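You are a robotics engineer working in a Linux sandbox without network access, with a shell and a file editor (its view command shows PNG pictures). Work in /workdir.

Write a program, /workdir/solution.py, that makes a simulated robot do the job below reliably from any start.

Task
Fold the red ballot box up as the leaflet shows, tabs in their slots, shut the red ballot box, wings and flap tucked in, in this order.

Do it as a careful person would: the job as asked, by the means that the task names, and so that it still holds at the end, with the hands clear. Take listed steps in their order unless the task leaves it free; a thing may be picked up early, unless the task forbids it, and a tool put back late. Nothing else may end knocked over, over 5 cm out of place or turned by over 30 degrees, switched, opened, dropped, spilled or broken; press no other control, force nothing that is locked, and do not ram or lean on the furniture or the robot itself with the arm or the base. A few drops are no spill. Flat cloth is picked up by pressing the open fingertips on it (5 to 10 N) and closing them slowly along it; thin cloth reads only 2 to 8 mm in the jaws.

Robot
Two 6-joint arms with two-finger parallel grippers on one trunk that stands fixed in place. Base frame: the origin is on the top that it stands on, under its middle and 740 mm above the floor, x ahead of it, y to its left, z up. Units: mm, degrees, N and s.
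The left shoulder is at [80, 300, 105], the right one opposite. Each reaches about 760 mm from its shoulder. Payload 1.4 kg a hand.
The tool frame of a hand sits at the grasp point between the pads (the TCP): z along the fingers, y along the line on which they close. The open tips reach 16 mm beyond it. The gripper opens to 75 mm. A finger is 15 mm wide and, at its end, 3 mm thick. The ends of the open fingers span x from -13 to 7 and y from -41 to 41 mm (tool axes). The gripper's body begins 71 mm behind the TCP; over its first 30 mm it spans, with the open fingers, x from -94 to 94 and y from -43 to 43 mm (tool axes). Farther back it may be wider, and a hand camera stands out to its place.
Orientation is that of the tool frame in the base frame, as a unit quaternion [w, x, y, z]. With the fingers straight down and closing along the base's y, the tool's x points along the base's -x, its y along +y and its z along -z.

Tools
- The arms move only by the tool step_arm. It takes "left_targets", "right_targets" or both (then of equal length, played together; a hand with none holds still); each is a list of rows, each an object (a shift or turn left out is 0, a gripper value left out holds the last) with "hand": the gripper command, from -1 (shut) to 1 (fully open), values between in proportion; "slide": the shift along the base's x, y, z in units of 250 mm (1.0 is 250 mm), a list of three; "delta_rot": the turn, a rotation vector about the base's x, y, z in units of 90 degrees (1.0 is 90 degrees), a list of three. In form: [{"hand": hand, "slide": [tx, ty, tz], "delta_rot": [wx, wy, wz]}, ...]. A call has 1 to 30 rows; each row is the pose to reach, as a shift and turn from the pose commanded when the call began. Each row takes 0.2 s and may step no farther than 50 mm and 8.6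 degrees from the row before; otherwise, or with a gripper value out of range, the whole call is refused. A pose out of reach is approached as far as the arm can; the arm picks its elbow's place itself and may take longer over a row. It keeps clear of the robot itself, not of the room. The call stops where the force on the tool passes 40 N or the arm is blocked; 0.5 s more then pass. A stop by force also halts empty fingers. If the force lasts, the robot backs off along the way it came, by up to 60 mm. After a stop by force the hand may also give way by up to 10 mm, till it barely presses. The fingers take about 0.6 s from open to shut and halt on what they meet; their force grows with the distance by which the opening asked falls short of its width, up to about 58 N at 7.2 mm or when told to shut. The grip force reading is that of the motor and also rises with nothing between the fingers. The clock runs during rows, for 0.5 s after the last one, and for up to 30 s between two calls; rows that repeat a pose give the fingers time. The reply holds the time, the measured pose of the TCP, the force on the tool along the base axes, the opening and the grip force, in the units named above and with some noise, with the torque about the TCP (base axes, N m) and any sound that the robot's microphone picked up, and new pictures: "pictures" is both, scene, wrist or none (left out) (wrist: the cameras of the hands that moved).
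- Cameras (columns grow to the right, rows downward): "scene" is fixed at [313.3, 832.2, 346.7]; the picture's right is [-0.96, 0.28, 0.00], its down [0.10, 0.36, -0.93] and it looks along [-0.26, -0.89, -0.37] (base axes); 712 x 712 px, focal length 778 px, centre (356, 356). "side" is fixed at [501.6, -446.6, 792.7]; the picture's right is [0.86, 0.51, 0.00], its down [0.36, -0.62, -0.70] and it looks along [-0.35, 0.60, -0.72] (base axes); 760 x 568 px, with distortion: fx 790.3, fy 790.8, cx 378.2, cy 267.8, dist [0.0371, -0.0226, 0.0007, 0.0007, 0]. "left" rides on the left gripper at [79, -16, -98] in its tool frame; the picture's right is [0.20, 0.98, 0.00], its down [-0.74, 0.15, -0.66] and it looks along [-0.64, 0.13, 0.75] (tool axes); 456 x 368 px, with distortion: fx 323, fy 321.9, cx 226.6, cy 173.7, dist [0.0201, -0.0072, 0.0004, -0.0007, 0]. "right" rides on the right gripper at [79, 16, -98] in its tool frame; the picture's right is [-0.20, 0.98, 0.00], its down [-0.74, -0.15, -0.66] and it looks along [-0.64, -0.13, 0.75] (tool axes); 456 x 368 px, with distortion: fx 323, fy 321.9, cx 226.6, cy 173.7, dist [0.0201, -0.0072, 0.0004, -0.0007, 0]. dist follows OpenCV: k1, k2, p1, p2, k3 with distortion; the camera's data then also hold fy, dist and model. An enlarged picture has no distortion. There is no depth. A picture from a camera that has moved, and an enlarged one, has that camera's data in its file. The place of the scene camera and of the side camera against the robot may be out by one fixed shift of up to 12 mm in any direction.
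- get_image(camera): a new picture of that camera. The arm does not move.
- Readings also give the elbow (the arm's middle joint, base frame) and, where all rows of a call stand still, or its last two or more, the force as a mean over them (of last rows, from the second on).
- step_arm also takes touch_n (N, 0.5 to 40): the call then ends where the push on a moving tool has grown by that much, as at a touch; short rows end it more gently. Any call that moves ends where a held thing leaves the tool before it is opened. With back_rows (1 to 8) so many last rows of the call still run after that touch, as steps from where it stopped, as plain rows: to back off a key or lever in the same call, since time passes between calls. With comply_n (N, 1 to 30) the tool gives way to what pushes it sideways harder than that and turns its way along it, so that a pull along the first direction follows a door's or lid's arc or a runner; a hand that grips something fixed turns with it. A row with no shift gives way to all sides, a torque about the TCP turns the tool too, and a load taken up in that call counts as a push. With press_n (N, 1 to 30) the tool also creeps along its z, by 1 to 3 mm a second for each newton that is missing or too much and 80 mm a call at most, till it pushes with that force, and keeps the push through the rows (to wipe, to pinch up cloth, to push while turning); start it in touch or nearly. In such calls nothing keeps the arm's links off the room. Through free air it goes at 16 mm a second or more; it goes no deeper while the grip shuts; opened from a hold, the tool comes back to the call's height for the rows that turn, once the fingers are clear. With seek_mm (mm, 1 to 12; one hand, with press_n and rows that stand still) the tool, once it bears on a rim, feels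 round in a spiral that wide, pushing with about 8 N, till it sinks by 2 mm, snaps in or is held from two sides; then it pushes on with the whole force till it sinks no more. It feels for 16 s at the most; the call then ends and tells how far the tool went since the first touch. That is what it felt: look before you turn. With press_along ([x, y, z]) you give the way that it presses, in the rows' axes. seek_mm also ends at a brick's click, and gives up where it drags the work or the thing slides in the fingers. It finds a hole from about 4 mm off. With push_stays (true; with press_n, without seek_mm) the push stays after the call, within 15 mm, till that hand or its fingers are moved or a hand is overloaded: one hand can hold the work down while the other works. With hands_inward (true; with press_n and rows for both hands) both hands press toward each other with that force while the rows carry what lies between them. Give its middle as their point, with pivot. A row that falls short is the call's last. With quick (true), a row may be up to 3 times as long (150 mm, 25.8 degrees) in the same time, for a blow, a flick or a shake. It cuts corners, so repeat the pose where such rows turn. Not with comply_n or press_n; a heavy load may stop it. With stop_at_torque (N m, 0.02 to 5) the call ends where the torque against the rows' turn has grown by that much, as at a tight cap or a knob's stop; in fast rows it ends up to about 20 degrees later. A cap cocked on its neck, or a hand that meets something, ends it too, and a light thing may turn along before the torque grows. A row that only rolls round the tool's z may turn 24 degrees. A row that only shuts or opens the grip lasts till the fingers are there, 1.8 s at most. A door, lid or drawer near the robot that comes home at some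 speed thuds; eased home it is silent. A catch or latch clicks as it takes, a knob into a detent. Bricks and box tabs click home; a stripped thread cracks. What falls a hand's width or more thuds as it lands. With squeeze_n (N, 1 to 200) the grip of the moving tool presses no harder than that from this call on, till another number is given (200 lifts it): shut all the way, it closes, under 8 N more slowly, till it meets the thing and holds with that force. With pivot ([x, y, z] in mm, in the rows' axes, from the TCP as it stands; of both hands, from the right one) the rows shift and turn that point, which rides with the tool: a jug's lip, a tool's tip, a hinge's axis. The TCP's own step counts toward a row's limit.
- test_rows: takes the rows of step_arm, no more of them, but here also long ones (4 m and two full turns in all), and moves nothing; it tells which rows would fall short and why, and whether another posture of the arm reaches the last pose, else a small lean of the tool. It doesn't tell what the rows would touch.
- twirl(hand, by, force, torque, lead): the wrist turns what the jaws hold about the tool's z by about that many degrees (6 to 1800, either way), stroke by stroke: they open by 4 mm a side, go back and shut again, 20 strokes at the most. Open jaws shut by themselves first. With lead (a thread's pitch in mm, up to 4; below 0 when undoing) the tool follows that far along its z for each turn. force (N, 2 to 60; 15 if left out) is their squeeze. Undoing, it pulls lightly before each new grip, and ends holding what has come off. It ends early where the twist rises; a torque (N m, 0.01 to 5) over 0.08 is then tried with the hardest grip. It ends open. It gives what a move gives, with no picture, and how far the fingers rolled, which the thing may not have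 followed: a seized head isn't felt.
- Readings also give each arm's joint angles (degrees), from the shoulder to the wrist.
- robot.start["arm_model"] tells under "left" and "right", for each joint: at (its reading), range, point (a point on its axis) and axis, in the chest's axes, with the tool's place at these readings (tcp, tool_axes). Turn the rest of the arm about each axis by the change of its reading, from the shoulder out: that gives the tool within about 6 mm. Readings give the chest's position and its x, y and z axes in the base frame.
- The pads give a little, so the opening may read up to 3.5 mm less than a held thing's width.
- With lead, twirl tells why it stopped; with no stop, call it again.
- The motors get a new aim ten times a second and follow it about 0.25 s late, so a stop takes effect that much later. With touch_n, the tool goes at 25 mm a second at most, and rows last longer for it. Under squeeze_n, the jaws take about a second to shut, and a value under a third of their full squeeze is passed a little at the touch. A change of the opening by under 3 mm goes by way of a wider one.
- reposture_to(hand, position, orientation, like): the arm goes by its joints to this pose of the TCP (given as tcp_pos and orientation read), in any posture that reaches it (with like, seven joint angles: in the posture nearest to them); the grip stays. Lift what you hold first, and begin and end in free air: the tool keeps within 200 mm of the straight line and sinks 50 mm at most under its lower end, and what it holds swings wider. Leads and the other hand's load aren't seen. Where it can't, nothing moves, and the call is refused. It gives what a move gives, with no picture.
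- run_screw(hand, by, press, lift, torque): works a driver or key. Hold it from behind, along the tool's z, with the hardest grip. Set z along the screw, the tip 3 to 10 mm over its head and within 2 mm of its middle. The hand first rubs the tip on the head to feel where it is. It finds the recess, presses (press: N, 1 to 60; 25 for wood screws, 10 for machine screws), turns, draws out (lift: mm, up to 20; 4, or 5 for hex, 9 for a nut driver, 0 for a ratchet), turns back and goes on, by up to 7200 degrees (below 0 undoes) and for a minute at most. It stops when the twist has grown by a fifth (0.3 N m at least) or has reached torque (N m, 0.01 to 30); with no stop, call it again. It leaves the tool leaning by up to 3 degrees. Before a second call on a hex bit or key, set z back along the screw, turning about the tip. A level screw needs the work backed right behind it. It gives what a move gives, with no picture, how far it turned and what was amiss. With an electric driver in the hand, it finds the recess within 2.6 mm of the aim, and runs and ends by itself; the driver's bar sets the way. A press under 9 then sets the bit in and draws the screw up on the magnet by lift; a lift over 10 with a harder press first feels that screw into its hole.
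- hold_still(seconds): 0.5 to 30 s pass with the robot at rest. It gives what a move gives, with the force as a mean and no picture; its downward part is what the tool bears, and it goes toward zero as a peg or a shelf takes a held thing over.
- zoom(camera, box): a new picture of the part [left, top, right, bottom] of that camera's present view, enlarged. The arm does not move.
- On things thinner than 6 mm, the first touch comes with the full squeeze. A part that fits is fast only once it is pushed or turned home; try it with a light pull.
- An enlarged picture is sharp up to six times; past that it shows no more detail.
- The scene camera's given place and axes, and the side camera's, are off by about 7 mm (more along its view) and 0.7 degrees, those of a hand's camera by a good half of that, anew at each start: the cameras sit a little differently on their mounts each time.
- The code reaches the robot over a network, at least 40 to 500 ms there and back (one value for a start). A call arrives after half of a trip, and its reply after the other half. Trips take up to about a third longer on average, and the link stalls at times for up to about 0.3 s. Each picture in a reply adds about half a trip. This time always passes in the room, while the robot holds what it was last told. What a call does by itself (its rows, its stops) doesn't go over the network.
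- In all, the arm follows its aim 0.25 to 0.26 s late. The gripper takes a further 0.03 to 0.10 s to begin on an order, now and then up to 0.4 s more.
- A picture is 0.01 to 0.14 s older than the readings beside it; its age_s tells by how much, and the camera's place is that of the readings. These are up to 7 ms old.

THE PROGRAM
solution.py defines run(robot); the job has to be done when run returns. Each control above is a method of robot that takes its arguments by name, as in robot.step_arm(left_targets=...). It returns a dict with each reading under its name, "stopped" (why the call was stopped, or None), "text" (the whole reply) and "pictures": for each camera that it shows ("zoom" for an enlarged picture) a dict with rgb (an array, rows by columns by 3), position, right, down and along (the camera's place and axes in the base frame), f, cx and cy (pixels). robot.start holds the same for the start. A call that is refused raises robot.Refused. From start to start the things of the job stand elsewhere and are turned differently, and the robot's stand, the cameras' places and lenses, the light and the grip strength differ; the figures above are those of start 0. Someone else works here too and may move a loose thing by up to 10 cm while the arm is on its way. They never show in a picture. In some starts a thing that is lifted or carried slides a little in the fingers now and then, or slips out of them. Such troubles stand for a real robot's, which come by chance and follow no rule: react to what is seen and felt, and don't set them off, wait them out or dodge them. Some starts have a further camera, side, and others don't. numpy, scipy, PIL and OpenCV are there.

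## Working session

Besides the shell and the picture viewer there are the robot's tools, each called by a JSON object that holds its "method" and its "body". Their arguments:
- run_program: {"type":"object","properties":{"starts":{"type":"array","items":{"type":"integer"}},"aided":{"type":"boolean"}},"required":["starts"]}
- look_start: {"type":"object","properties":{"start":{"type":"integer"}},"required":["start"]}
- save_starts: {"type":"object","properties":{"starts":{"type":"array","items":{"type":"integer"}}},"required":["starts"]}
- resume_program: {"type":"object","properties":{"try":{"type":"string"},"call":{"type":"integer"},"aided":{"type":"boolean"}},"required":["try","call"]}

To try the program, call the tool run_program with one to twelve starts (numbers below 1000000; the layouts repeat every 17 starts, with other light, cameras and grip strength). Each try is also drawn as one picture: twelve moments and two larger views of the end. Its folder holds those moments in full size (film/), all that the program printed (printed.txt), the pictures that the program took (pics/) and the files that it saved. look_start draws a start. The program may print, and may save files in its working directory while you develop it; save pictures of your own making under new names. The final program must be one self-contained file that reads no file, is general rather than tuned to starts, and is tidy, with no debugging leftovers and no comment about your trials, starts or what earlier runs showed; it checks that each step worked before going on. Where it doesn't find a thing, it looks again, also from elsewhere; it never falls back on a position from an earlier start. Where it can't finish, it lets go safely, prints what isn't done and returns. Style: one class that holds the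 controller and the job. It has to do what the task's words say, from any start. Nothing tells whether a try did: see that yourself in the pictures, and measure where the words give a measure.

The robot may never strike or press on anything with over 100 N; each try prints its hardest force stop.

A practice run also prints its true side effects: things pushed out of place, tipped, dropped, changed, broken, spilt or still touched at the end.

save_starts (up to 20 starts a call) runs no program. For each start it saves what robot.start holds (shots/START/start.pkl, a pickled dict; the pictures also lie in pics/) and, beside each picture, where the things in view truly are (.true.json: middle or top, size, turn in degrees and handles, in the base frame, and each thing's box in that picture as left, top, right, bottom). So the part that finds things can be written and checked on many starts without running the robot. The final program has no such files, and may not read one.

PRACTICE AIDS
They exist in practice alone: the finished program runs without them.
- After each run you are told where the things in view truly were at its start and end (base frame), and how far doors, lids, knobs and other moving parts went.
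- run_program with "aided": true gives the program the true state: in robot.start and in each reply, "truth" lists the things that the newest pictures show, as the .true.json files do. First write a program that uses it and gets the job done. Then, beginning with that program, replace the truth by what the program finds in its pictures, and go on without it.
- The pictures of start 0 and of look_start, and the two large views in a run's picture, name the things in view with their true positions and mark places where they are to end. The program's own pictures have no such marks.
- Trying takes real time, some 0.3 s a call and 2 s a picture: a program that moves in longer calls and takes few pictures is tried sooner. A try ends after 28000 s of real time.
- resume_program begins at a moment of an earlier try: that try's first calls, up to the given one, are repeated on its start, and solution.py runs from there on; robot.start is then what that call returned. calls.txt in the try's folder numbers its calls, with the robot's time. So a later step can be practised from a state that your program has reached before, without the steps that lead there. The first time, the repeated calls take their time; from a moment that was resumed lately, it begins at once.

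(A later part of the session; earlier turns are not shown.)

View /workdir/pics/m.png

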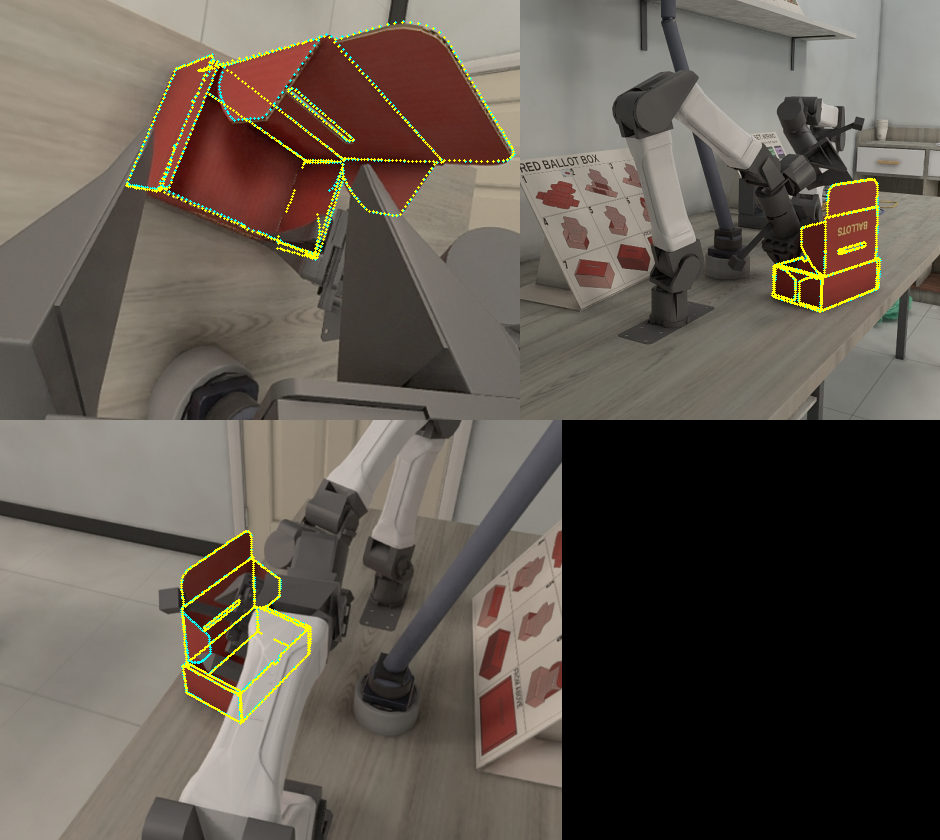

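```bash
cd /workdir && cat mk && wc -l dev/*.py && cat dev/d_job.py
```

```text
#!/usr/bin/env python3
"mk [checkpoint.pkl]: dev build of solution.py from dev/*.py + dev/exp.py"
import sys,base64,zlib,pickle,glob
import numpy
blob='None'
if len(sys.argv)>1:
    f=sorted(glob.glob(f'/workdir/runs/{sys.argv[1]}*/ck_{sys.argv[2]}.pkl'))[-1];b=open(f,'rb').read();blob=repr(base64.b64encode(zlib.compress(b)).decode());print(f,'call',pickle.loads(b)['n'])
src=''.join(open(f'/workdir/dev/{n}.py').read() for n in('a_geo','b_vis','c_ctl','d_job','devkit','exp'))
open('/workdir/solution.py','w').write(src+'\nSTATE_BLOB='+blob+'\n');compile(src,'solution.py','exec')
   413 dev/a_geo.py
   214 dev/b_vis.py
    85 dev/base.py
   580 dev/c_ctl.py
    26 dev/cal1.py
    33 dev/cal2.py
    32 dev/cal3.py
   583 dev/d_job.py
    49 dev/data.py
   129 dev/devkit.py
    32 dev/dry.py
     9 dev/exp.py
     9 dev/exp_full.py
    15 dev/geo.py
    39 dev/kin.py
    17 dev/mont.py
    33 dev/off.py
    60 dev/old_drag.py
    19 dev/rect.py
     9 dev/t_find.py
   165 dev/vis.py
  2551 total

    # ------------------------------------------------------------ pressing and pushing

    def press(self, hand, aim):
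        """Brings the shut fingers down on an aim and presses with its push."""
        self.travel(hand, self.moved(aim, (0, 0, 20)))
        self.move(7, hold=1, **{hand: self.moved(aim, (0, 0, -2), 0.2)})
        self.move(12, hold=2, **{hand: self.moved(aim, (0, 0, -2), 1)})

    def here(self, hand, grip=None):
        """The aim at which a hand stays where it is, without load."""
        return self.aim(self.tip(hand), self.box_axes().T @ self.pose(hand)[1], grip=grip)

    def lift_off(self, hand, by=(0, 0, 30)):
        self.move(20, **{hand: [self.here(hand), self.moved(self.here(hand), by)]})
        self.presser = None if self.presser == hand else self.presser

    def withdraw(self):
        """Lets go of everything and draws each hand back along its fingers."""
        order = sorted(HANDS, key=lambda h: (h in (self.holder, self.presser), -self.clearance(h)))
        self.holder = self.presser = None
        for hand in order:
            gripping = self.grip[hand] < self.opening(hand) - 1
            here = self.here(hand, min(75, self.opening(hand) + 25 * gripping))
            with suppress(Unfinished):
                if self.clearance(hand) < 40:
                    self.move(hold=3, **{hand: here})
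                    self.move(15, **{hand: self.moved(self.backed(here, 50), (0, 0, 10))})
            with suppress(Unfinished):
                self.travel(hand, HOME)

    def clearance(self, hand):
        """How far a hand is from the card."""
        return card_distance(panel_frames(self.box), hand_skin(self.pose(hand), self.opening(hand))[:, :3]).min()

    def pin_floor(self, hand, points, way, leans):
        """Presses the floor down at one of some points, clear of the other hand's way and of what that folds."""
        ways = ([self.aim((*point, 2 * HALF + 6 * abs(r[2, 0])), r, (0, 0, -24), 0, angles=angles, touch=["floor"])
                 for angles in ({}, zip(NAMES[1:], way[-1].state[6:]))]
                for r in tool_turns(leans) for point in points)
        pin = self.roomiest(hand, ways, self.sweep(OTHER[hand], way[-3:]), 20)
        self.give_way(OTHER[hand], pin)
        self.press(hand, pin[0])

    def push_aim(self, crease, angle, panel, point, r, angles=(), touch=()):
        """The aim at which the shut fingers bear on a panel's outside, near a point, with a crease at an angle."""
        angles = {crease: angle, **dict(angles)}
        place, frame = self.spot(panel, (*point, 0), angles)
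        skin = BLADE_SKIN @ r.T @ frame + (*point, 0)
        depth = skin[on_panel(INDEX[panel], skin[:, :2]), 2].max()
        _, hinge, (dx, dy), _ = PANELS[crease]
        lever = abs(np.subtract(point, hinge) @ (dy, -dx))
        force = MOMENT[crease.rstrip("+-")] / lever * np.clip((angle - self.angle(crease)) / 20, 0, 1)
        return self.aim(place - (depth + HALF) * frame[:, 2], r, force * frame[:, 2], 0, angles=angles,
                        touch=[panel, *touch])

    def expect(self, angles):
        """Notes where creases should now be; the next look tells where they are."""
        self.box = self.state(angles)

    # ------------------------------------------------------------ the front wall

    def find_table_edge(self):
        """Feels for the table's far edge, beside the blank."""
        hand = "right" if self.box[1] > 0 else "left"
        frames, near, far = panel_frames(self.box), 230.0, 430.0
        lines = [block(np.arange(near + 40, far, 10), (y,), (0,)) for y in SIGN[hand] * np.arange(120, 400, 10)]
        y = next(line[0, 1] for line in lines if card_distance(frames, line).min() > 22)
        r = self.box_axes().T @ axes((0.15, 0, -1), (0, SIGN[hand], 0))
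        for _ in range(4):
            x = (near + far) / 2
            aim = self.aim(self.to_box(np.array([x, y, 15])), r, grip=0)
            self.give_way(OTHER[hand], [aim])
            self.travel(hand, aim, margin=10)
            self.move(6, hold=2, **{hand: self.moved(aim, (0, 0, -27))})
            near, far = (x, far) if self.pose(hand)[0][2] > -4.5 else (near, x)
            self.move(**{hand: aim})
        self.edge = far + 4

    def drag_ways(self, hand, stations):
        """Ways on which the shut fingers slide a hand's end of the flat blank along."""
        end = SIGN[hand] * np.sign(sind(self.box[3]))
        for (x, y), lean, roll in product(((135, 25), (135, -35), (80, -25), (80, -90), (125, 90), (30, -35)), (8, 22),
                                          (90, 270, 45, 135, 225, 315, 0, 180)):
            r, point = turn(y=end * lean) @ turn(z=roll) @ DOWN, np.array([end * x, y, 0])
            places = np.array([box[:3] + turn(z=box[3]) @ point for box in stations])
            along = unit(places[-1] - places[0] + 1e-6)
            if places[:, 0].max() < self.edge - 25:
                yield [self.aim(point + (0, 0, 1 + 6 * abs(r[2, 0])), r, 3.5 * along @ turn(z=box[3]) - (0, 0, 11), 0, box=box,
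                                touch=NAMES) for box in stations]

    def drag_blank(self, goal):
        """Presses on both ends of the flat blank and slides it along the table, toward (x, y, yaw)."""
        change = np.subtract(goal, self.box[[0, 1, 3]])
        stations = self.stations(self.box[[0, 1, 3]] + change / max(1, np.linalg.norm(change[:2]) / 130, abs(change[2]) / 40), 0)
        near = "left" if self.box[1] > 0 else "right"
        ways = {near: self.roomiest(near, self.drag_ways(near, stations), NO_ARM)}
        ways[OTHER[near]] = self.roomiest(OTHER[near], self.drag_ways(OTHER[near], stations), self.sweep(near, ways[near]))
        self.give_way(OTHER[near], ways[near])
        for hand, way in ways.items():
            start = self.moved(way[0], (0, 0, 0))
            start.load = (way[0].load[0] * (0, 0, 1), start.load[1])
            self.press(hand, start)
        goals = {h: self.pose(h)[0] + way[-1].pose[0] - way[0].pose[0] for h, way in ways.items()}
        self.move(10, hold=2, **ways)
        self.box[:4] = stations[-1]
        for _ in range(3):
            lack = {h: (goals[h] - self.pose(h)[0]) @ self.box_axes() * (1, 1, 0) for h in HANDS}
            if max(map(np.linalg.norm, lack.values())) < 4:
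                break
            ways = {h: [self.moved(way[-1], lack[h].clip(-20, 20), 1)] for h, way in ways.items()}
            self.move(10, hold=2, **ways)
        self.move(hold=1, **{h: self.here(h) for h in HANDS})
        self.move(**{h: self.moved(self.here(h), (0, 0, 35)) for h in HANDS})

    def overhang_lack(self, hand):
        """How much farther the blank has to go for a finger to get under its front wall, beyond the table's edge."""
        return self.edge + 14 - self.to_base((-45 * SIGN[hand], -95, 0))[0]

    def scoop_front(self, hand):
        """Gets under the front wall and folds it over, while the other hand keeps the floor down."""
        other, x = OTHER[hand], -45 * SIGN[hand]
        stages = ((-4, -110), (12, -110), (30, -107), (50, -104), (70, -104), (90, -104), (110, -104), (126, -104), (138, -104))
        ways = ([self.push_aim("front", a, "front", (x, y), r) for a, y in stages]
                for r in blade_turns((0, 1, 0), (40, 46, 36), (20, -20, 10, -10, 28, -28)))
        way = self.roomiest(hand, ([self.moved(w[0], (0, -25, z)) for z in (28, 0)] + w for w in ways), NO_ARM, 18)
        points = [p for p in product((x, 0, -x), (25, 40)) if self.to_base((*p, 0))[0] < self.edge - 35]
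        self.pin_floor(other, points, way, (0, 20, 35))
        self.travel(hand, way[0])
        self.follow(hand, way[1:], 2.5)
        self.move(**{hand: [self.moved(a, (0, 0, 0)) for a in way[-2:-5:-1]] + [self.moved(way[-4], (0, -35, 10))]})
        self.expect({"front": sprung(138)})
        self.lift_off(other, (0, 0, 40))

    def raise_front(self, hand):
        if self.edge == np.inf:
            self.find_table_edge()
            self.look()
        yaw = 90 + np.interp(self.edge, (320, 360), (30, 38)) * SIGN[hand]
        self.attain("the blank does not lie at the table's edge", (),
                    lambda: abs(self.overhang_lack(hand)) < 10 and abs(self.box[3] - yaw) < 8 and abs(self.box[1]) < 55,
                    lambda: self.drag_blank((self.edge - 90, np.clip(self.box[1], -25, 25), yaw)), 5)
        self.scoop_front(hand)

    # ------------------------------------------------------------ the front wall as a handle

    def stations(self, goal, bulge=0.3):
        """Places (x, y, z, yaw) of the box on the way to a goal (x, y, yaw); while it turns, it keeps off the mast."""
        change = np.array([*goal[:2], 0, goal[2]]) - self.box[:4]
        change[3] = (change[3] + 180) % 360 - 180
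        return [self.box[:4] + t * change + (bulge * abs(change[3]) * sind(180 * t), 0, 0, 0)
                for t in np.linspace(0, 1, 2 + int(abs(change[3]) / 15))]

    def carry_way(self, hand, stations, x, lean, need):
        """The aims of a grip on the front wall, for as many stations as it has room for."""
        best = []
        for side in (1, -1):
            way = []
            for box in stations:
                aim = self.aim((x, -56.5, 24), axes((sind(lean), 0, -cosd(lean)), (side, 0, 0)), grip=44, box=box, touch=["front"])
                aim.room = self.room(hand, [aim], NO_ARM)
                if aim.room < need:
                    break
                way.append(aim)
            best = max(best, way, key=lambda w: (len(w), min((a.room for a in w), default=0)))
        return best

    def take_hold(self, hand, aim):
        """Grips the front wall from above."""
        over = self.moved(aim, (0, -40 * cosd(self.angle("front")), 0))
        self.give_way(OTHER[hand], [over])
        self.travel(hand, self.moved(over, (0, 0, 55)))
        offset = self.follow(hand, over, 2.5, 2)
        self.move(hold=4, **{hand: self.moved(aim, offset, grip=0)})
        self.holder, self.handle = hand, (self.to_box(aim.pose[0]), self.box_axes().T @ aim.pose[1])
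        self.expect({"front": 90})

    def held_aim(self, box=None, lift=0.0, tilt=0.0, press=0.0):
        """The holding hand's aim for a place of the box, lifted, or tilted so that its + end rises."""
        (place, r), lean, pivot = self.handle, turn(y=-tilt), np.array([-98 * np.sign(tilt), 0, 0])
        return self.aim(pivot + lean @ (place - pivot) + (0, 0, lift), lean @ r, (0, 0, -press), 0, box=box)

    def carry(self, stations):
        way = [self.held_aim(box, 3) for box in stations]
        self.give_way(OTHER[self.holder], way)
        self.move(**{self.holder: way})
        self.box[:4] = stations[-1]
        self.follow(self.holder, self.held_aim(), 2.5, 2)
        self.move(**{self.holder: self.held_aim(press=4)})

    def let_go(self):
        hand, self.holder = self.holder, None
        if hand:
            here = self.aim(self.tip(hand), self.handle[1], grip=44)
            self.give_way(OTHER[hand], [self.moved(here, (0, 0, 60))])
            self.move(hold=3, **{hand: here})
            self.move(**{hand: self.moved(here, (0, 0, 60))})
            self.look()

    def holds(self, hand, x):
        """Whether a hand has the front wall in its fingers, at about x."""
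        return self.holder == hand and self.opening(hand) > 1.0 and np.linalg.norm(self.tip(hand) - (x, -56.5, 24)) < 12

    def hold(self, hand, goal, x=0, lean=0):
        """Has a hand hold the box at a goal (x, y, yaw), by a leaning grip at x; changes grips on the way if it must."""
        for need in (12, 12, 6, 0, 0, 0):
            stations = self.stations(goal)
            lack = stations[-1] - stations[0]
            if not self.holds(hand, x):
                self.let_go()
                stations = self.stations(goal)
                way = self.carry_way(hand, stations, x, lean, need)
                if len(way) < len(stations):
                    way = self.carry_way(hand, stations, 0, 0, max(need, 6))
                if not way:
                    break
                self.take_hold(hand, way[0])
                stations = stations[:len(way)]
            elif np.linalg.norm(lack[:2]) < 12 and abs(lack[3]) < 5:
                return
            self.carry(stations)
            self.look()
        raise Unfinished("the box could not be brought into place")

    def hold_for(self, hand):
        """Has the box held, lid away from the robot, so that a hand can work at the end on its side."""
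        s = SIGN[hand]
        goal = (238, -5 * s, -90 - 15 * s)
        if self.holder == hand:
            self.carry(self.stations(goal))
        self.hold(OTHER[hand], goal, 45 * s, -33 * s)

    # ------------------------------------------------------------ the back wall

    def back_ways(self, x):
        for r in blade_turns((0, -1, 0), (54, 48, 42)):
            way = [self.push_aim("back", a, "flap", (x, y), r)
                   for a, y in ((7, 274), (20, 270), (38, 266), (56, 262), (74, 258), (92, 250)) if a > self.angle("back") - 30]
            way += [self.push_aim("back", a, "lid", (x, y), r) for a, y in ((102, 200), (106, 145))]
            way += [self.moved(self.push_aim("back", a, "back", (x, 111), r, {"lid": min(0, 125 - a)}, ["lid"]), (0, 0, 0), push)
                    for a, push in ((108, 1), (122, 1), (136, 2), (146, 4.5), (155 + 3 * self.attempt, 5.5))]
            yield [self.moved(way[0], (0, 30, z)) for z in (30, 0)] + way

    def raise_back(self, hand):
        """One hand tilts the blank and then keeps it down; the other gets under the flap and folds the back wall over."""
        other, end = OTHER[hand], -SIGN[hand]
        if self.holder:
            self.let_go()
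        self.hold(hand, (205, -95 * end, 90 - 105 * end))
        way = self.roomiest(other, self.back_ways(52 * end))
        self.travel(other, way[0])
        if self.angle("back") < 20:
            self.follow(hand, self.held_aim(tilt=12 * end), 3, 2, free=(0, 0, 1))
< truncated lines 286-347 >
...t its ears lie low enough for the side walls."""
        end = -SIGN[hand]
        wing = "wing" + MARK[end]
        self.hold_for(hand)
        ways = ([self.push_aim("back", a, wing, (122 * end, 186), r, angles, ["lid"])
                 for a, angles in ((self.angle("back") - 10, {}), (85, {}), (96, {"lid": 4, wing: 4}))]
                for back, slant, roll in product((20, 8, -4), (50, 65, 35), range(0, 360, 45))
                for r in [turn(x=-back) @ turn(y=end * slant) @ turn(z=roll) @ DOWN])
        way = self.roomiest(hand, ways, enough=18)
        self.travel(hand, way[0])
        self.follow(hand, way[1:], 4, 1)
        self.move(**{hand: [self.moved(a, (0, 0, 0)) for a in way[::-1]]})
        self.expect({"back": 85, "lid": -4})

    def roll_ways(self, end):
        """Ways on which one finger takes the inner wall round; a stage is the outer wall's angle, the roll, and the lean."""
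        outer, top, inner = (name + MARK[end] for name in ("outer", "top", "inner"))
        first, rolled = self.angle(outer), self.angle(top) + self.angle(inner)
        stages = [(first - 14, 0, 38), (62, 10, 36), (82, 18, 32), (90, 38, 26), (90, 62, 22), (90, 86, 20), (90, 108, 16),
                  (90, 130, 10), (90, 150, 3), (90, 166, 0), (90, 180, 0)]
        for slant, y in product((8, 16, 24, 0), (-14, -26, -2)):
            def aim(place, lean, push, grip, finger, angles):
                r = turn(x=slant) @ turn(y=end * lean) @ axes((0, 0, -1), (0, -1, 0))
                return self.aim(place, r, push, grip, (0, finger * end * np.sign(r[0, 1]) * grip / 2, 0), angles,
                                touch=[*side_panels(end), "floor"])

            way = []
            if rolled > 70:  # curled over already: the outer finger sets the wall upright first
                way = [aim((end * (x + 63 * cosd(wall)), y, 36), 30, (0, 0, 0), 75, 1, {outer: wall})
                       for x, wall in ((108, first), (100, 90))]
            for wall, roll, lean in stages[np.clip(int(rolled - 10) // 20 + 2, 7, 9) * len(way) // 2:]:
                angles = {outer: wall, top: roll / 2, inner: roll / 2}
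                place, frame = self.spot(inner, (214 * end, y, -HALF), angles)
                grip = 70 if roll < 90 else (100.5 - end * place[0]) / cosd(lean)
                push = (MOMENT["inner"] / 50 * frame[:, 2] * min(1, (roll + 1) / 18) if roll < 90
                        else (-2.5 * end, 0, -2.4 * sind(roll)))
                way.append(aim(place, lean, push, grip, -1, angles))
            yield [self.moved(way[0], (25 * end, 0, 0))] + way

    def roll_side(self, hand):
        """One finger rolls the inner wall over the ears, while the other backs the outer wall."""
        end = -SIGN[hand]
        self.hold_for(hand)
        way, self.rolling = self.roomiest(hand, self.roll_ways(end), enough=18), end
        self.travel(hand, way[0])
        rising = 5 if len(way) > 9 else 3
        offset = self.follow(hand, way[1:rising], 9, 0)
        self.follow(hand, way[rising:-1], 2, 0, offset)
        self.seat_tabs(hand, end, way[-1])

    def seat_tabs(self, hand, end, last):
        """Pinches the double wall and bears down; till the tabs click, lets the jaws slide down it; then presses its top home."""
        upright, y = self.box_axes().T @ last.pose[1], self.to_box(last.pose[0])[1]

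        def bear(grip, press=0.0, z=28, step=5):
            with suppress(Unfinished):
                self.move(step, hold=2, **{hand: self.aim((95 * end, y, z), upright, (0, 0, -press), grip)})
            self.trace(hand, last, np.zeros(3), np.ones(3) * press)

        self.expect(zip(side_panels(end), ROLLED))
        for loose in (10.2, 10.8):
            bear(7, step=25)
            bear(7, 20)
            if end not in self.seated:
                bear(7, 20 + np.clip(0.85 * (31 - self.force(hand)[2]), 0, 14))
            if end not in self.seated:
                bear(7, 22, step=25)
                bear(loose, 22)
            bear(None, z=self.tip(hand)[2], step=25)
            bear(15, z=24, step=25)
            if end in self.seated:
                break
        self.move(hold=1, **{hand: [self.aim((95 * end, y, z), upright, grip=30) for z in (28, 30, 95)]})
        self.press(hand, self.roomiest(hand, self.top_ways(end), enough=18)[0])
        self.lift_off(hand)

    def top_ways(self, end):
        """Ways to press on the top of a side wall."""
        for lean, slant, side in product((0, 10), (0, 15, -15), (1, -1)):
            r = turn(x=slant) @ turn(y=end * lean) @ axes((0, 0, -1), (side, 0, 0))
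            yield [self.aim((93 * end, 0, 66), r, (0, 0, -24), 0, touch=side_panels(end))]

    def fold_side(self, hand):
        """Folds the end of the box on a hand's side."""
        end = -SIGN[hand]
        outer, top, inner, *ears = side_panels(end)
        for ear in ears:
            self.attain(f"the {ear[:-1]} is not folded in", [ear], lambda: self.angle(ear) > 77,
                        lambda: self.fold_ear(hand, ear.split()[0]))
        self.attain("a side wall is not raised", [outer], lambda: self.angle(outer) > 28, lambda: self.raise_side(hand))
        self.attain("the back wall is not upright", ["back"], lambda: self.angle("back") > 84 - 3 * self.attempt or self.seated,
                    lambda: self.nudge_back(hand))
        self.attain("the tabs are not in their slots", [outer, top, inner],
                    lambda: end in self.seated, lambda: self.roll_side(hand), 4)
        self.rolling = None

    # ------------------------------------------------------------ wings, flap and lid

    def wing_ways(self, end):
        """Ways in from the side of the upright lid; a stage is the place on the lid, opening, wing's angle, force on it.

        The finger bears low on the wing, lest the lid give way instead."""
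        wing, upright = "wing" + MARK[end], {"lid": max(90 - self.angle("back"), self.angle("lid") + 4)}
        origin, lid = self.spot("lid", (0, 0, 0), upright)
        stages = ((155, 158, -28, 56, 0, 0), (126, 149, -22, 56, 0, 0), (124, 149, 14, 56, 20, 2), (113, 150, 30, 56, 52, 2.6),
                  (91, 154, 38, 56, 90, 3), (70, 160, 34, 48, 116, 3), (59, 160, 25, 34, 138, 2), (54, 160, 10.5, 11, 165, 0),
                  (54, 160, 22, 27, 161, 0), (54, 160, 36, 41, 140, 0), (56, 160, 50, 55, 120, 0), (62, 160, 68, 74, 95, 0))
        for slant in (52, 60, 44):
            r = lid @ axes((-end * sind(slant), -cosd(slant), 0), (0, 1, 0))
            yield [self.aim(origin + lid @ (x * end, y, z), r, lid @ (-end * sind(angle), 0, cosd(angle)) * force, grip,
                            (0, np.sign(r[:, 1] @ lid[:, 2]) * grip / 2, 0), {wing: angle, **upright}, touch=[wing, "lid"])
                   for x, y, z, grip, angle, force in stages]

    def fold_wing(self, hand):
        """Sweeps a wing round with one finger, pinches it toward the lid and lets it spring back."""
        end = -SIGN[hand]
        self.hold_for(hand)
        way = self.roomiest(hand, self.wing_ways(end), enough=14)
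        self.travel(hand, way[0])
        offset = self.follow(hand, way[1:7], 3, 2)
        self.follow(hand, way[7], 99, 0, offset)
        self.move(6, **{hand: [self.moved(a, offset) for a in way[8:]]})
        self.move(**{hand: self.moved(way[-1], (75 * end, 0, 45))})
        self.expect({"wing" + MARK[end]: 90, "back": 89, "lid": -1})

    def pin_side(self, hand):
        """Presses the box down by the top of a side wall, leaning out of the lid's way."""
        end = -SIGN[hand]
        if self.presser == hand:
            return
        if self.holder:
            self.carry(self.stations((238, 0, -90 + 2 * SIGN[hand])))
            self.let_go()
        r = turn(y=end * 32) @ axes((0, 0, -1), (0, -1, 0))
        for x in (93.5, 91.5, 95.5):
            aim = self.aim((x * end, -5, 67), r, (-3.5 * end, 0, -22), 0)
            self.travel(hand, self.moved(aim, (0, 0, 25)))
            offset = self.follow(hand, self.moved(aim, (0, 0, 5)), 1.2, 3) - (0, 0, 3)
            for share in (0, 0.3, 1):
                self.move(8, hold=2, **{hand: self.moved(aim, offset, share)})
                if self.tip(hand)[2] < 58:
                    break
            else:
                self.presser = hand
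                return self.look()
            self.lift_off(hand, (0, 0, 40))
            self.look()
        raise Unfinished("the box could not be held down")

    def flap_ways(self, end):
        """Ways on which a hand grips the flap from above and bends it, with the lid leaning back."""
        lean, flap = self.angle("back") + self.angle("lid") - 90, self.angle("flap")
        stages = [(292, 40, lean, flap, 0), (250, 40, lean, flap, 0), (250, 0, lean, flap, 0), (250, 0, -8, 30, 2.5),
                  (250, 0, -15, 58, 3), (250, 0, -20, 84, 3), (250, 0, -20, 107, 3),
                  (250, 0, -16, 85, 1.5), (250, 0, -10, 58, 0), (250, 40, -10, 58, 0), (310, 40, -10, 58, 0)]
        for side, x, slant in product((-1, 1), (0, 20, -25), (30, 38, 44, 22)):
            way = []
            for y, grip, lean, angle, force in stages:
                angles = {"lid": 90 + lean - self.angle("back"), "flap": angle}
                place, frame = self.spot("flap", (end * (x - (y - 250) * sind(slant)), y, 0), angles)
                r = frame @ turn(x=max(0, -lean - angle - 3)) @ axes((end * sind(slant), -cosd(slant), 0), (side * end, 0, 0))
                way.append(self.aim(place, r, (0, force, -1), grip, angles=angles, touch=["flap"]))
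            yield way

    def crease_flap(self, hand):
        self.pin_side(OTHER[hand])
        way = self.roomiest(hand, self.flap_ways(SIGN[hand]), enough=18)
        self.travel(hand, way[0])
        offset = self.follow(hand, way[1], 2.5, 2)
        self.move(hold=4, **{hand: self.moved(way[2], offset)})
        self.follow(hand, way[3:7], 3, 2, offset, (0, 1, 0))
        self.move(hold=1, **{hand: [self.moved(a, offset, 1) for a in way[7:9]]})
        self.move(hold=3, **{hand: self.moved(way[9], offset)})
        self.move(**{hand: self.moved(way[10], offset)})
        self.expect({"flap": 55})

    def rise(self):
        """The lid's angle over the level."""
        return 180 - self.angle("back") - self.angle("lid")

    def lid_ways(self, end, y, stages):
        """Ways on which the rear finger takes the lid down.

        A stage gives the back wall's angle, the lid's rise, the flap's angle, the opening, and the push on lid and flap."""
        for slant, side in product((25, 35, 12), (1, -1)):
            way = []
            for back, rise, flap, grip, on_lid, on_flap in stages:
                angles = {"back": back, "lid": 180 - back - rise, "flap": flap}
                r = turn(x=np.clip(90 - rise, 0, 30)) @ turn(y=-end * slant) @ axes((0, 0, -1), (side, 0, 0))
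                place, lid = self.spot("lid", (20 * end, y, -HALF), angles)
                push = on_lid * lid[:, 2] + on_flap * self.spot("flap", (0, 0, 0), angles)[1][:, 2]
                corner = (-6 * np.sign(r[2, 0]), np.sign(r[1, 1]) * (grip / 2 if grip else -2), 0)
                way.append(self.aim(place, r, push, grip, corner, angles, touch=["lid", "flap", "front"]))
            yield [self.moved(way[0], (0, 0, 55))] + way

    def crease_lid(self, hand):
        """Takes the lid nearly down and lets it come back."""
        self.pin_side(OTHER[hand])
        back, first, flap = self.angle("back"), self.rise(), self.angle("flap")
        stages = [(back, first + 9, flap, 0, 0, 0)] + [(89, a, flap, 0, 2.4, 0) for a in (76, 54, 32, 10) if a < first]
        way = self.roomiest(hand, self.lid_ways(SIGN[hand], 212, stages), enough=18)
        self.travel(hand, way[0])
        self.move(**{hand: way[1]})
        self.follow(hand, way[2:], 2.5, 2, free=(0, 1, 1))
        self.move(12, **{hand: [self.moved(a, (0, 0, 8)) for a in way[:-4:-1]]})
        self.expect({"lid": sprung(80)})

    def shut_lid(self, hand):
        """The rear finger takes the lid down, while the front one bends the flap in behind the front wall."""
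        self.pin_side(OTHER[hand])
        flap = self.angle("flap")
        stages = [(self.angle("back"), self.rise() + 16, flap, 75, 0, 0), (89, 34, flap, 75, 1, 0), (88, 33, 76, 62, 0.5, 2),
                  (86, 33, 90, 50, 0.5, 3), (83, 33, 112, 36, 1.2, 3), (83, 27, 109, 36, 1.8, 3), (84, 21, 104, 36, 2, 3),
                  (86, 21, 98, 75, 2, 0), (86, 10, 92, 75, 2.8, 0), (86, -1, 86, 75, 4, 0)]
        way = self.roomiest(hand, self.lid_ways(SIGN[hand], 202, stages), enough=18)
        self.travel(hand, way[0])
        self.move(**{hand: way[1]})
        offset = np.zeros(3)
        for aim in way[2:]:
            offset = self.follow(hand, aim, 2.5, 2, offset, (0, 1, 1))
        self.lift_off(hand, (0, -25, 50))
        self.expect({"back": 85, "lid": 96, "flap": 82})

    # ------------------------------------------------------------ the job

    def attain(self, lack, creases, done, step, tries=3):
        """Repeats a step that moves some creases until a look shows it done."""
        for self.attempt in range(tries):
            if done():
                return
            try:
                step()
                self.look(creases)
            except Unfinished as trouble:
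                print(f"Trouble: {trouble}.")
                self.withdraw()
                self.look(creases)
        if not done():
            raise Unfinished(lack)

    def fold_up(self, first):
        self.attain("the front wall is not raised", ["front"], lambda: self.angle("front") > 55, lambda: self.raise_front(first))
        self.attain("the back wall is not raised", ["back", "front", "lid", "back ear+", "back ear-"],
                    lambda: self.angle("back") > 83.5 - 1.5 * self.attempt,
                    lambda: self.raise_back(first))
        for hand in (OTHER[first], first):
            if -SIGN[hand] not in self.seated:
                self.fold_side(hand)

    def shut(self, first):
        for hand in (first, OTHER[first]):
            wing = "wing" + MARK[-SIGN[hand]]
            self.attain("a wing is not folded in", [wing], lambda: self.angle(wing) > 80, lambda: self.fold_wing(hand))
        hand = OTHER[first]
        self.attain("the flap is not folded", ["flap"], lambda: self.angle("flap") > 42, lambda: self.crease_flap(hand))
        self.attain("the lid is not folded", ["lid"], lambda: self.rise() < 58, lambda: self.crease_lid(hand))
        self.attain("the lid is not shut", ["lid", "flap"], lambda: self.rise() < 4, lambda: self.shut_lid(hand))
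        self.lift_off(first, (-20 * SIGN[first], 0, 40))
        self.look(["lid"])

    def work(self):
        try:
            self.calibrate()
            first = "right" if cosd(self.box[3]) > 0 else "left"
            self.fold_up(first)
            self.shut(first)
        except Unfinished as trouble:
            self.withdraw()
            print(f"Not done: {trouble}.")
```

```bash
cd /workdir && sed -n 283,350p dev/d_job.py
```

```text
        """Folds an ear far in, so that it springs back to a right angle; one that is bent back is first brought forward."""
        end = -SIGN[hand]
        name = f"{wall} ear{MARK[end]}"
        self.hold_for(hand)
        for goal in (45, 162) if self.angle(name) < -12 else (162,):
            way = self.roomiest(hand, self.ear_ways(wall, end, goal), enough=16 if goal < 90 else 9)
            self.travel(hand, way[0])
            self.follow(hand, way[1:], 2)
            self.expect({name: sprung(goal) - 6})
            back = [self.moved(a, (0, 0, 0)) for a in way[::-1] if a.state[STATE[name]] > self.angle(name) - 28]
            self.move(12, **{hand: back + [self.backed(back[-1], 50)]})

    def side_ways(self, end):
        outer, inner = "outer" + MARK[end], "inner" + MARK[end]
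        for y, r in product((0, 30, -30), blade_turns((-end, 0, 0), (54, 48, 42))):
            way = [self.push_aim(outer, a, inner, (x * end, y), r) for a, x in ((9, 216), (28, 213), (50, 210), (72, 208), (92, 205))]
            yield [self.moved(way[0], (30 * end, 0, z)) for z in (30, 0)] + way

    def raise_side(self, hand):
        """The holding hand tilts the box; the other gets under the side wall and folds it up."""
        end = -SIGN[hand]
        self.hold_for(hand)
        way = self.roomiest(hand, self.side_ways(end), enough=18)
        self.travel(hand, way[0])
        self.follow(self.holder, self.held_aim(tilt=8 * end), 3, 2, free=(0, 0, 1))
        self.follow(hand, way[1:3], 3, 1)
        self.move(**{self.holder: self.held_aim(press=4)})
        self.follow(hand, way[3:], 3, 1)
        self.move(**{hand: [self.moved(a, (12 * end, 0, -8)) for a in way[:-4:-1]] + [self.moved(way[-3], (45 * end, 0, -10))]})
        self.expect({"outer" + MARK[end]: 42, "top" + MARK[end]: 4})

    def nudge_back(self, hand):
        """Pushes the back wall upright by its wing, so that its ears lie low enough for the side walls."""
        end = -SIGN[hand]
        wing = "wing" + MARK[end]
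        self.hold_for(hand)
        ways = ([self.push_aim("back", a, wing, (122 * end, 186), r, angles, ["lid"])
                 for a, angles in ((self.angle("back") - 10, {}), (85, {}), (96, {"lid": 4, wing: 4}))]
                for back, slant, roll in product((20, 8, -4), (50, 65, 35), range(0, 360, 45))
                for r in [turn(x=-back) @ turn(y=end * slant) @ turn(z=roll) @ DOWN])
        way = self.roomiest(hand, ways, enough=18)
        self.travel(hand, way[0])
        self.follow(hand, way[1:], 4, 1)
        self.move(**{hand: [self.moved(a, (0, 0, 0)) for a in way[::-1]]})
        self.expect({"back": 85, "lid": -4})

    def roll_ways(self, end):
        """Ways on which one finger takes the inner wall round; a stage is the outer wall's angle, the roll, and the lean."""
        outer, top, inner = (name + MARK[end] for name in ("outer", "top", "inner"))
        first, rolled = self.angle(outer), self.angle(top) + self.angle(inner)
        stages = [(first - 14, 0, 38), (62, 10, 36), (82, 18, 32), (90, 38, 26), (90, 62, 22), (90, 86, 20), (90, 108, 16),
                  (90, 130, 10), (90, 150, 3), (90, 166, 0), (90, 180, 0)]
        for slant, y in product((8, 16, 24, 0), (-14, -26, -2)):
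            def aim(place, lean, push, grip, finger, angles):
                r = turn(x=slant) @ turn(y=end * lean) @ axes((0, 0, -1), (0, -1, 0))
                return self.aim(place, r, push, grip, (0, finger * end * np.sign(r[0, 1]) * grip / 2, 0), angles,
                                touch=[*side_panels(end), "floor"])

            way = []
            if rolled > 70:  # curled over already: the outer finger sets the wall upright first
                way = [aim((end * (x + 63 * cosd(wall)), y, 36), 30, (0, 0, 0), 75, 1, {outer: wall})
                       for x, wall in ((108, first), (100, 90))]
            for wall, roll, lean in stages[np.clip(int(rolled - 10) // 20 + 2, 7, 9) * len(way) // 2:]:
                angles = {outer: wall, top: roll / 2, inner: roll / 2}
                place, frame = self.spot(inner, (214 * end, y, -HALF), angles)
                grip = 70 if roll < 90 else (100.5 - end * place[0]) / cosd(lean)
                push = (MOMENT["inner"] / 50 * frame[:, 2] * min(1, (roll + 1) / 18) if roll < 90
                        else (-2.5 * end, 0, -2.4 * sind(roll)))
```

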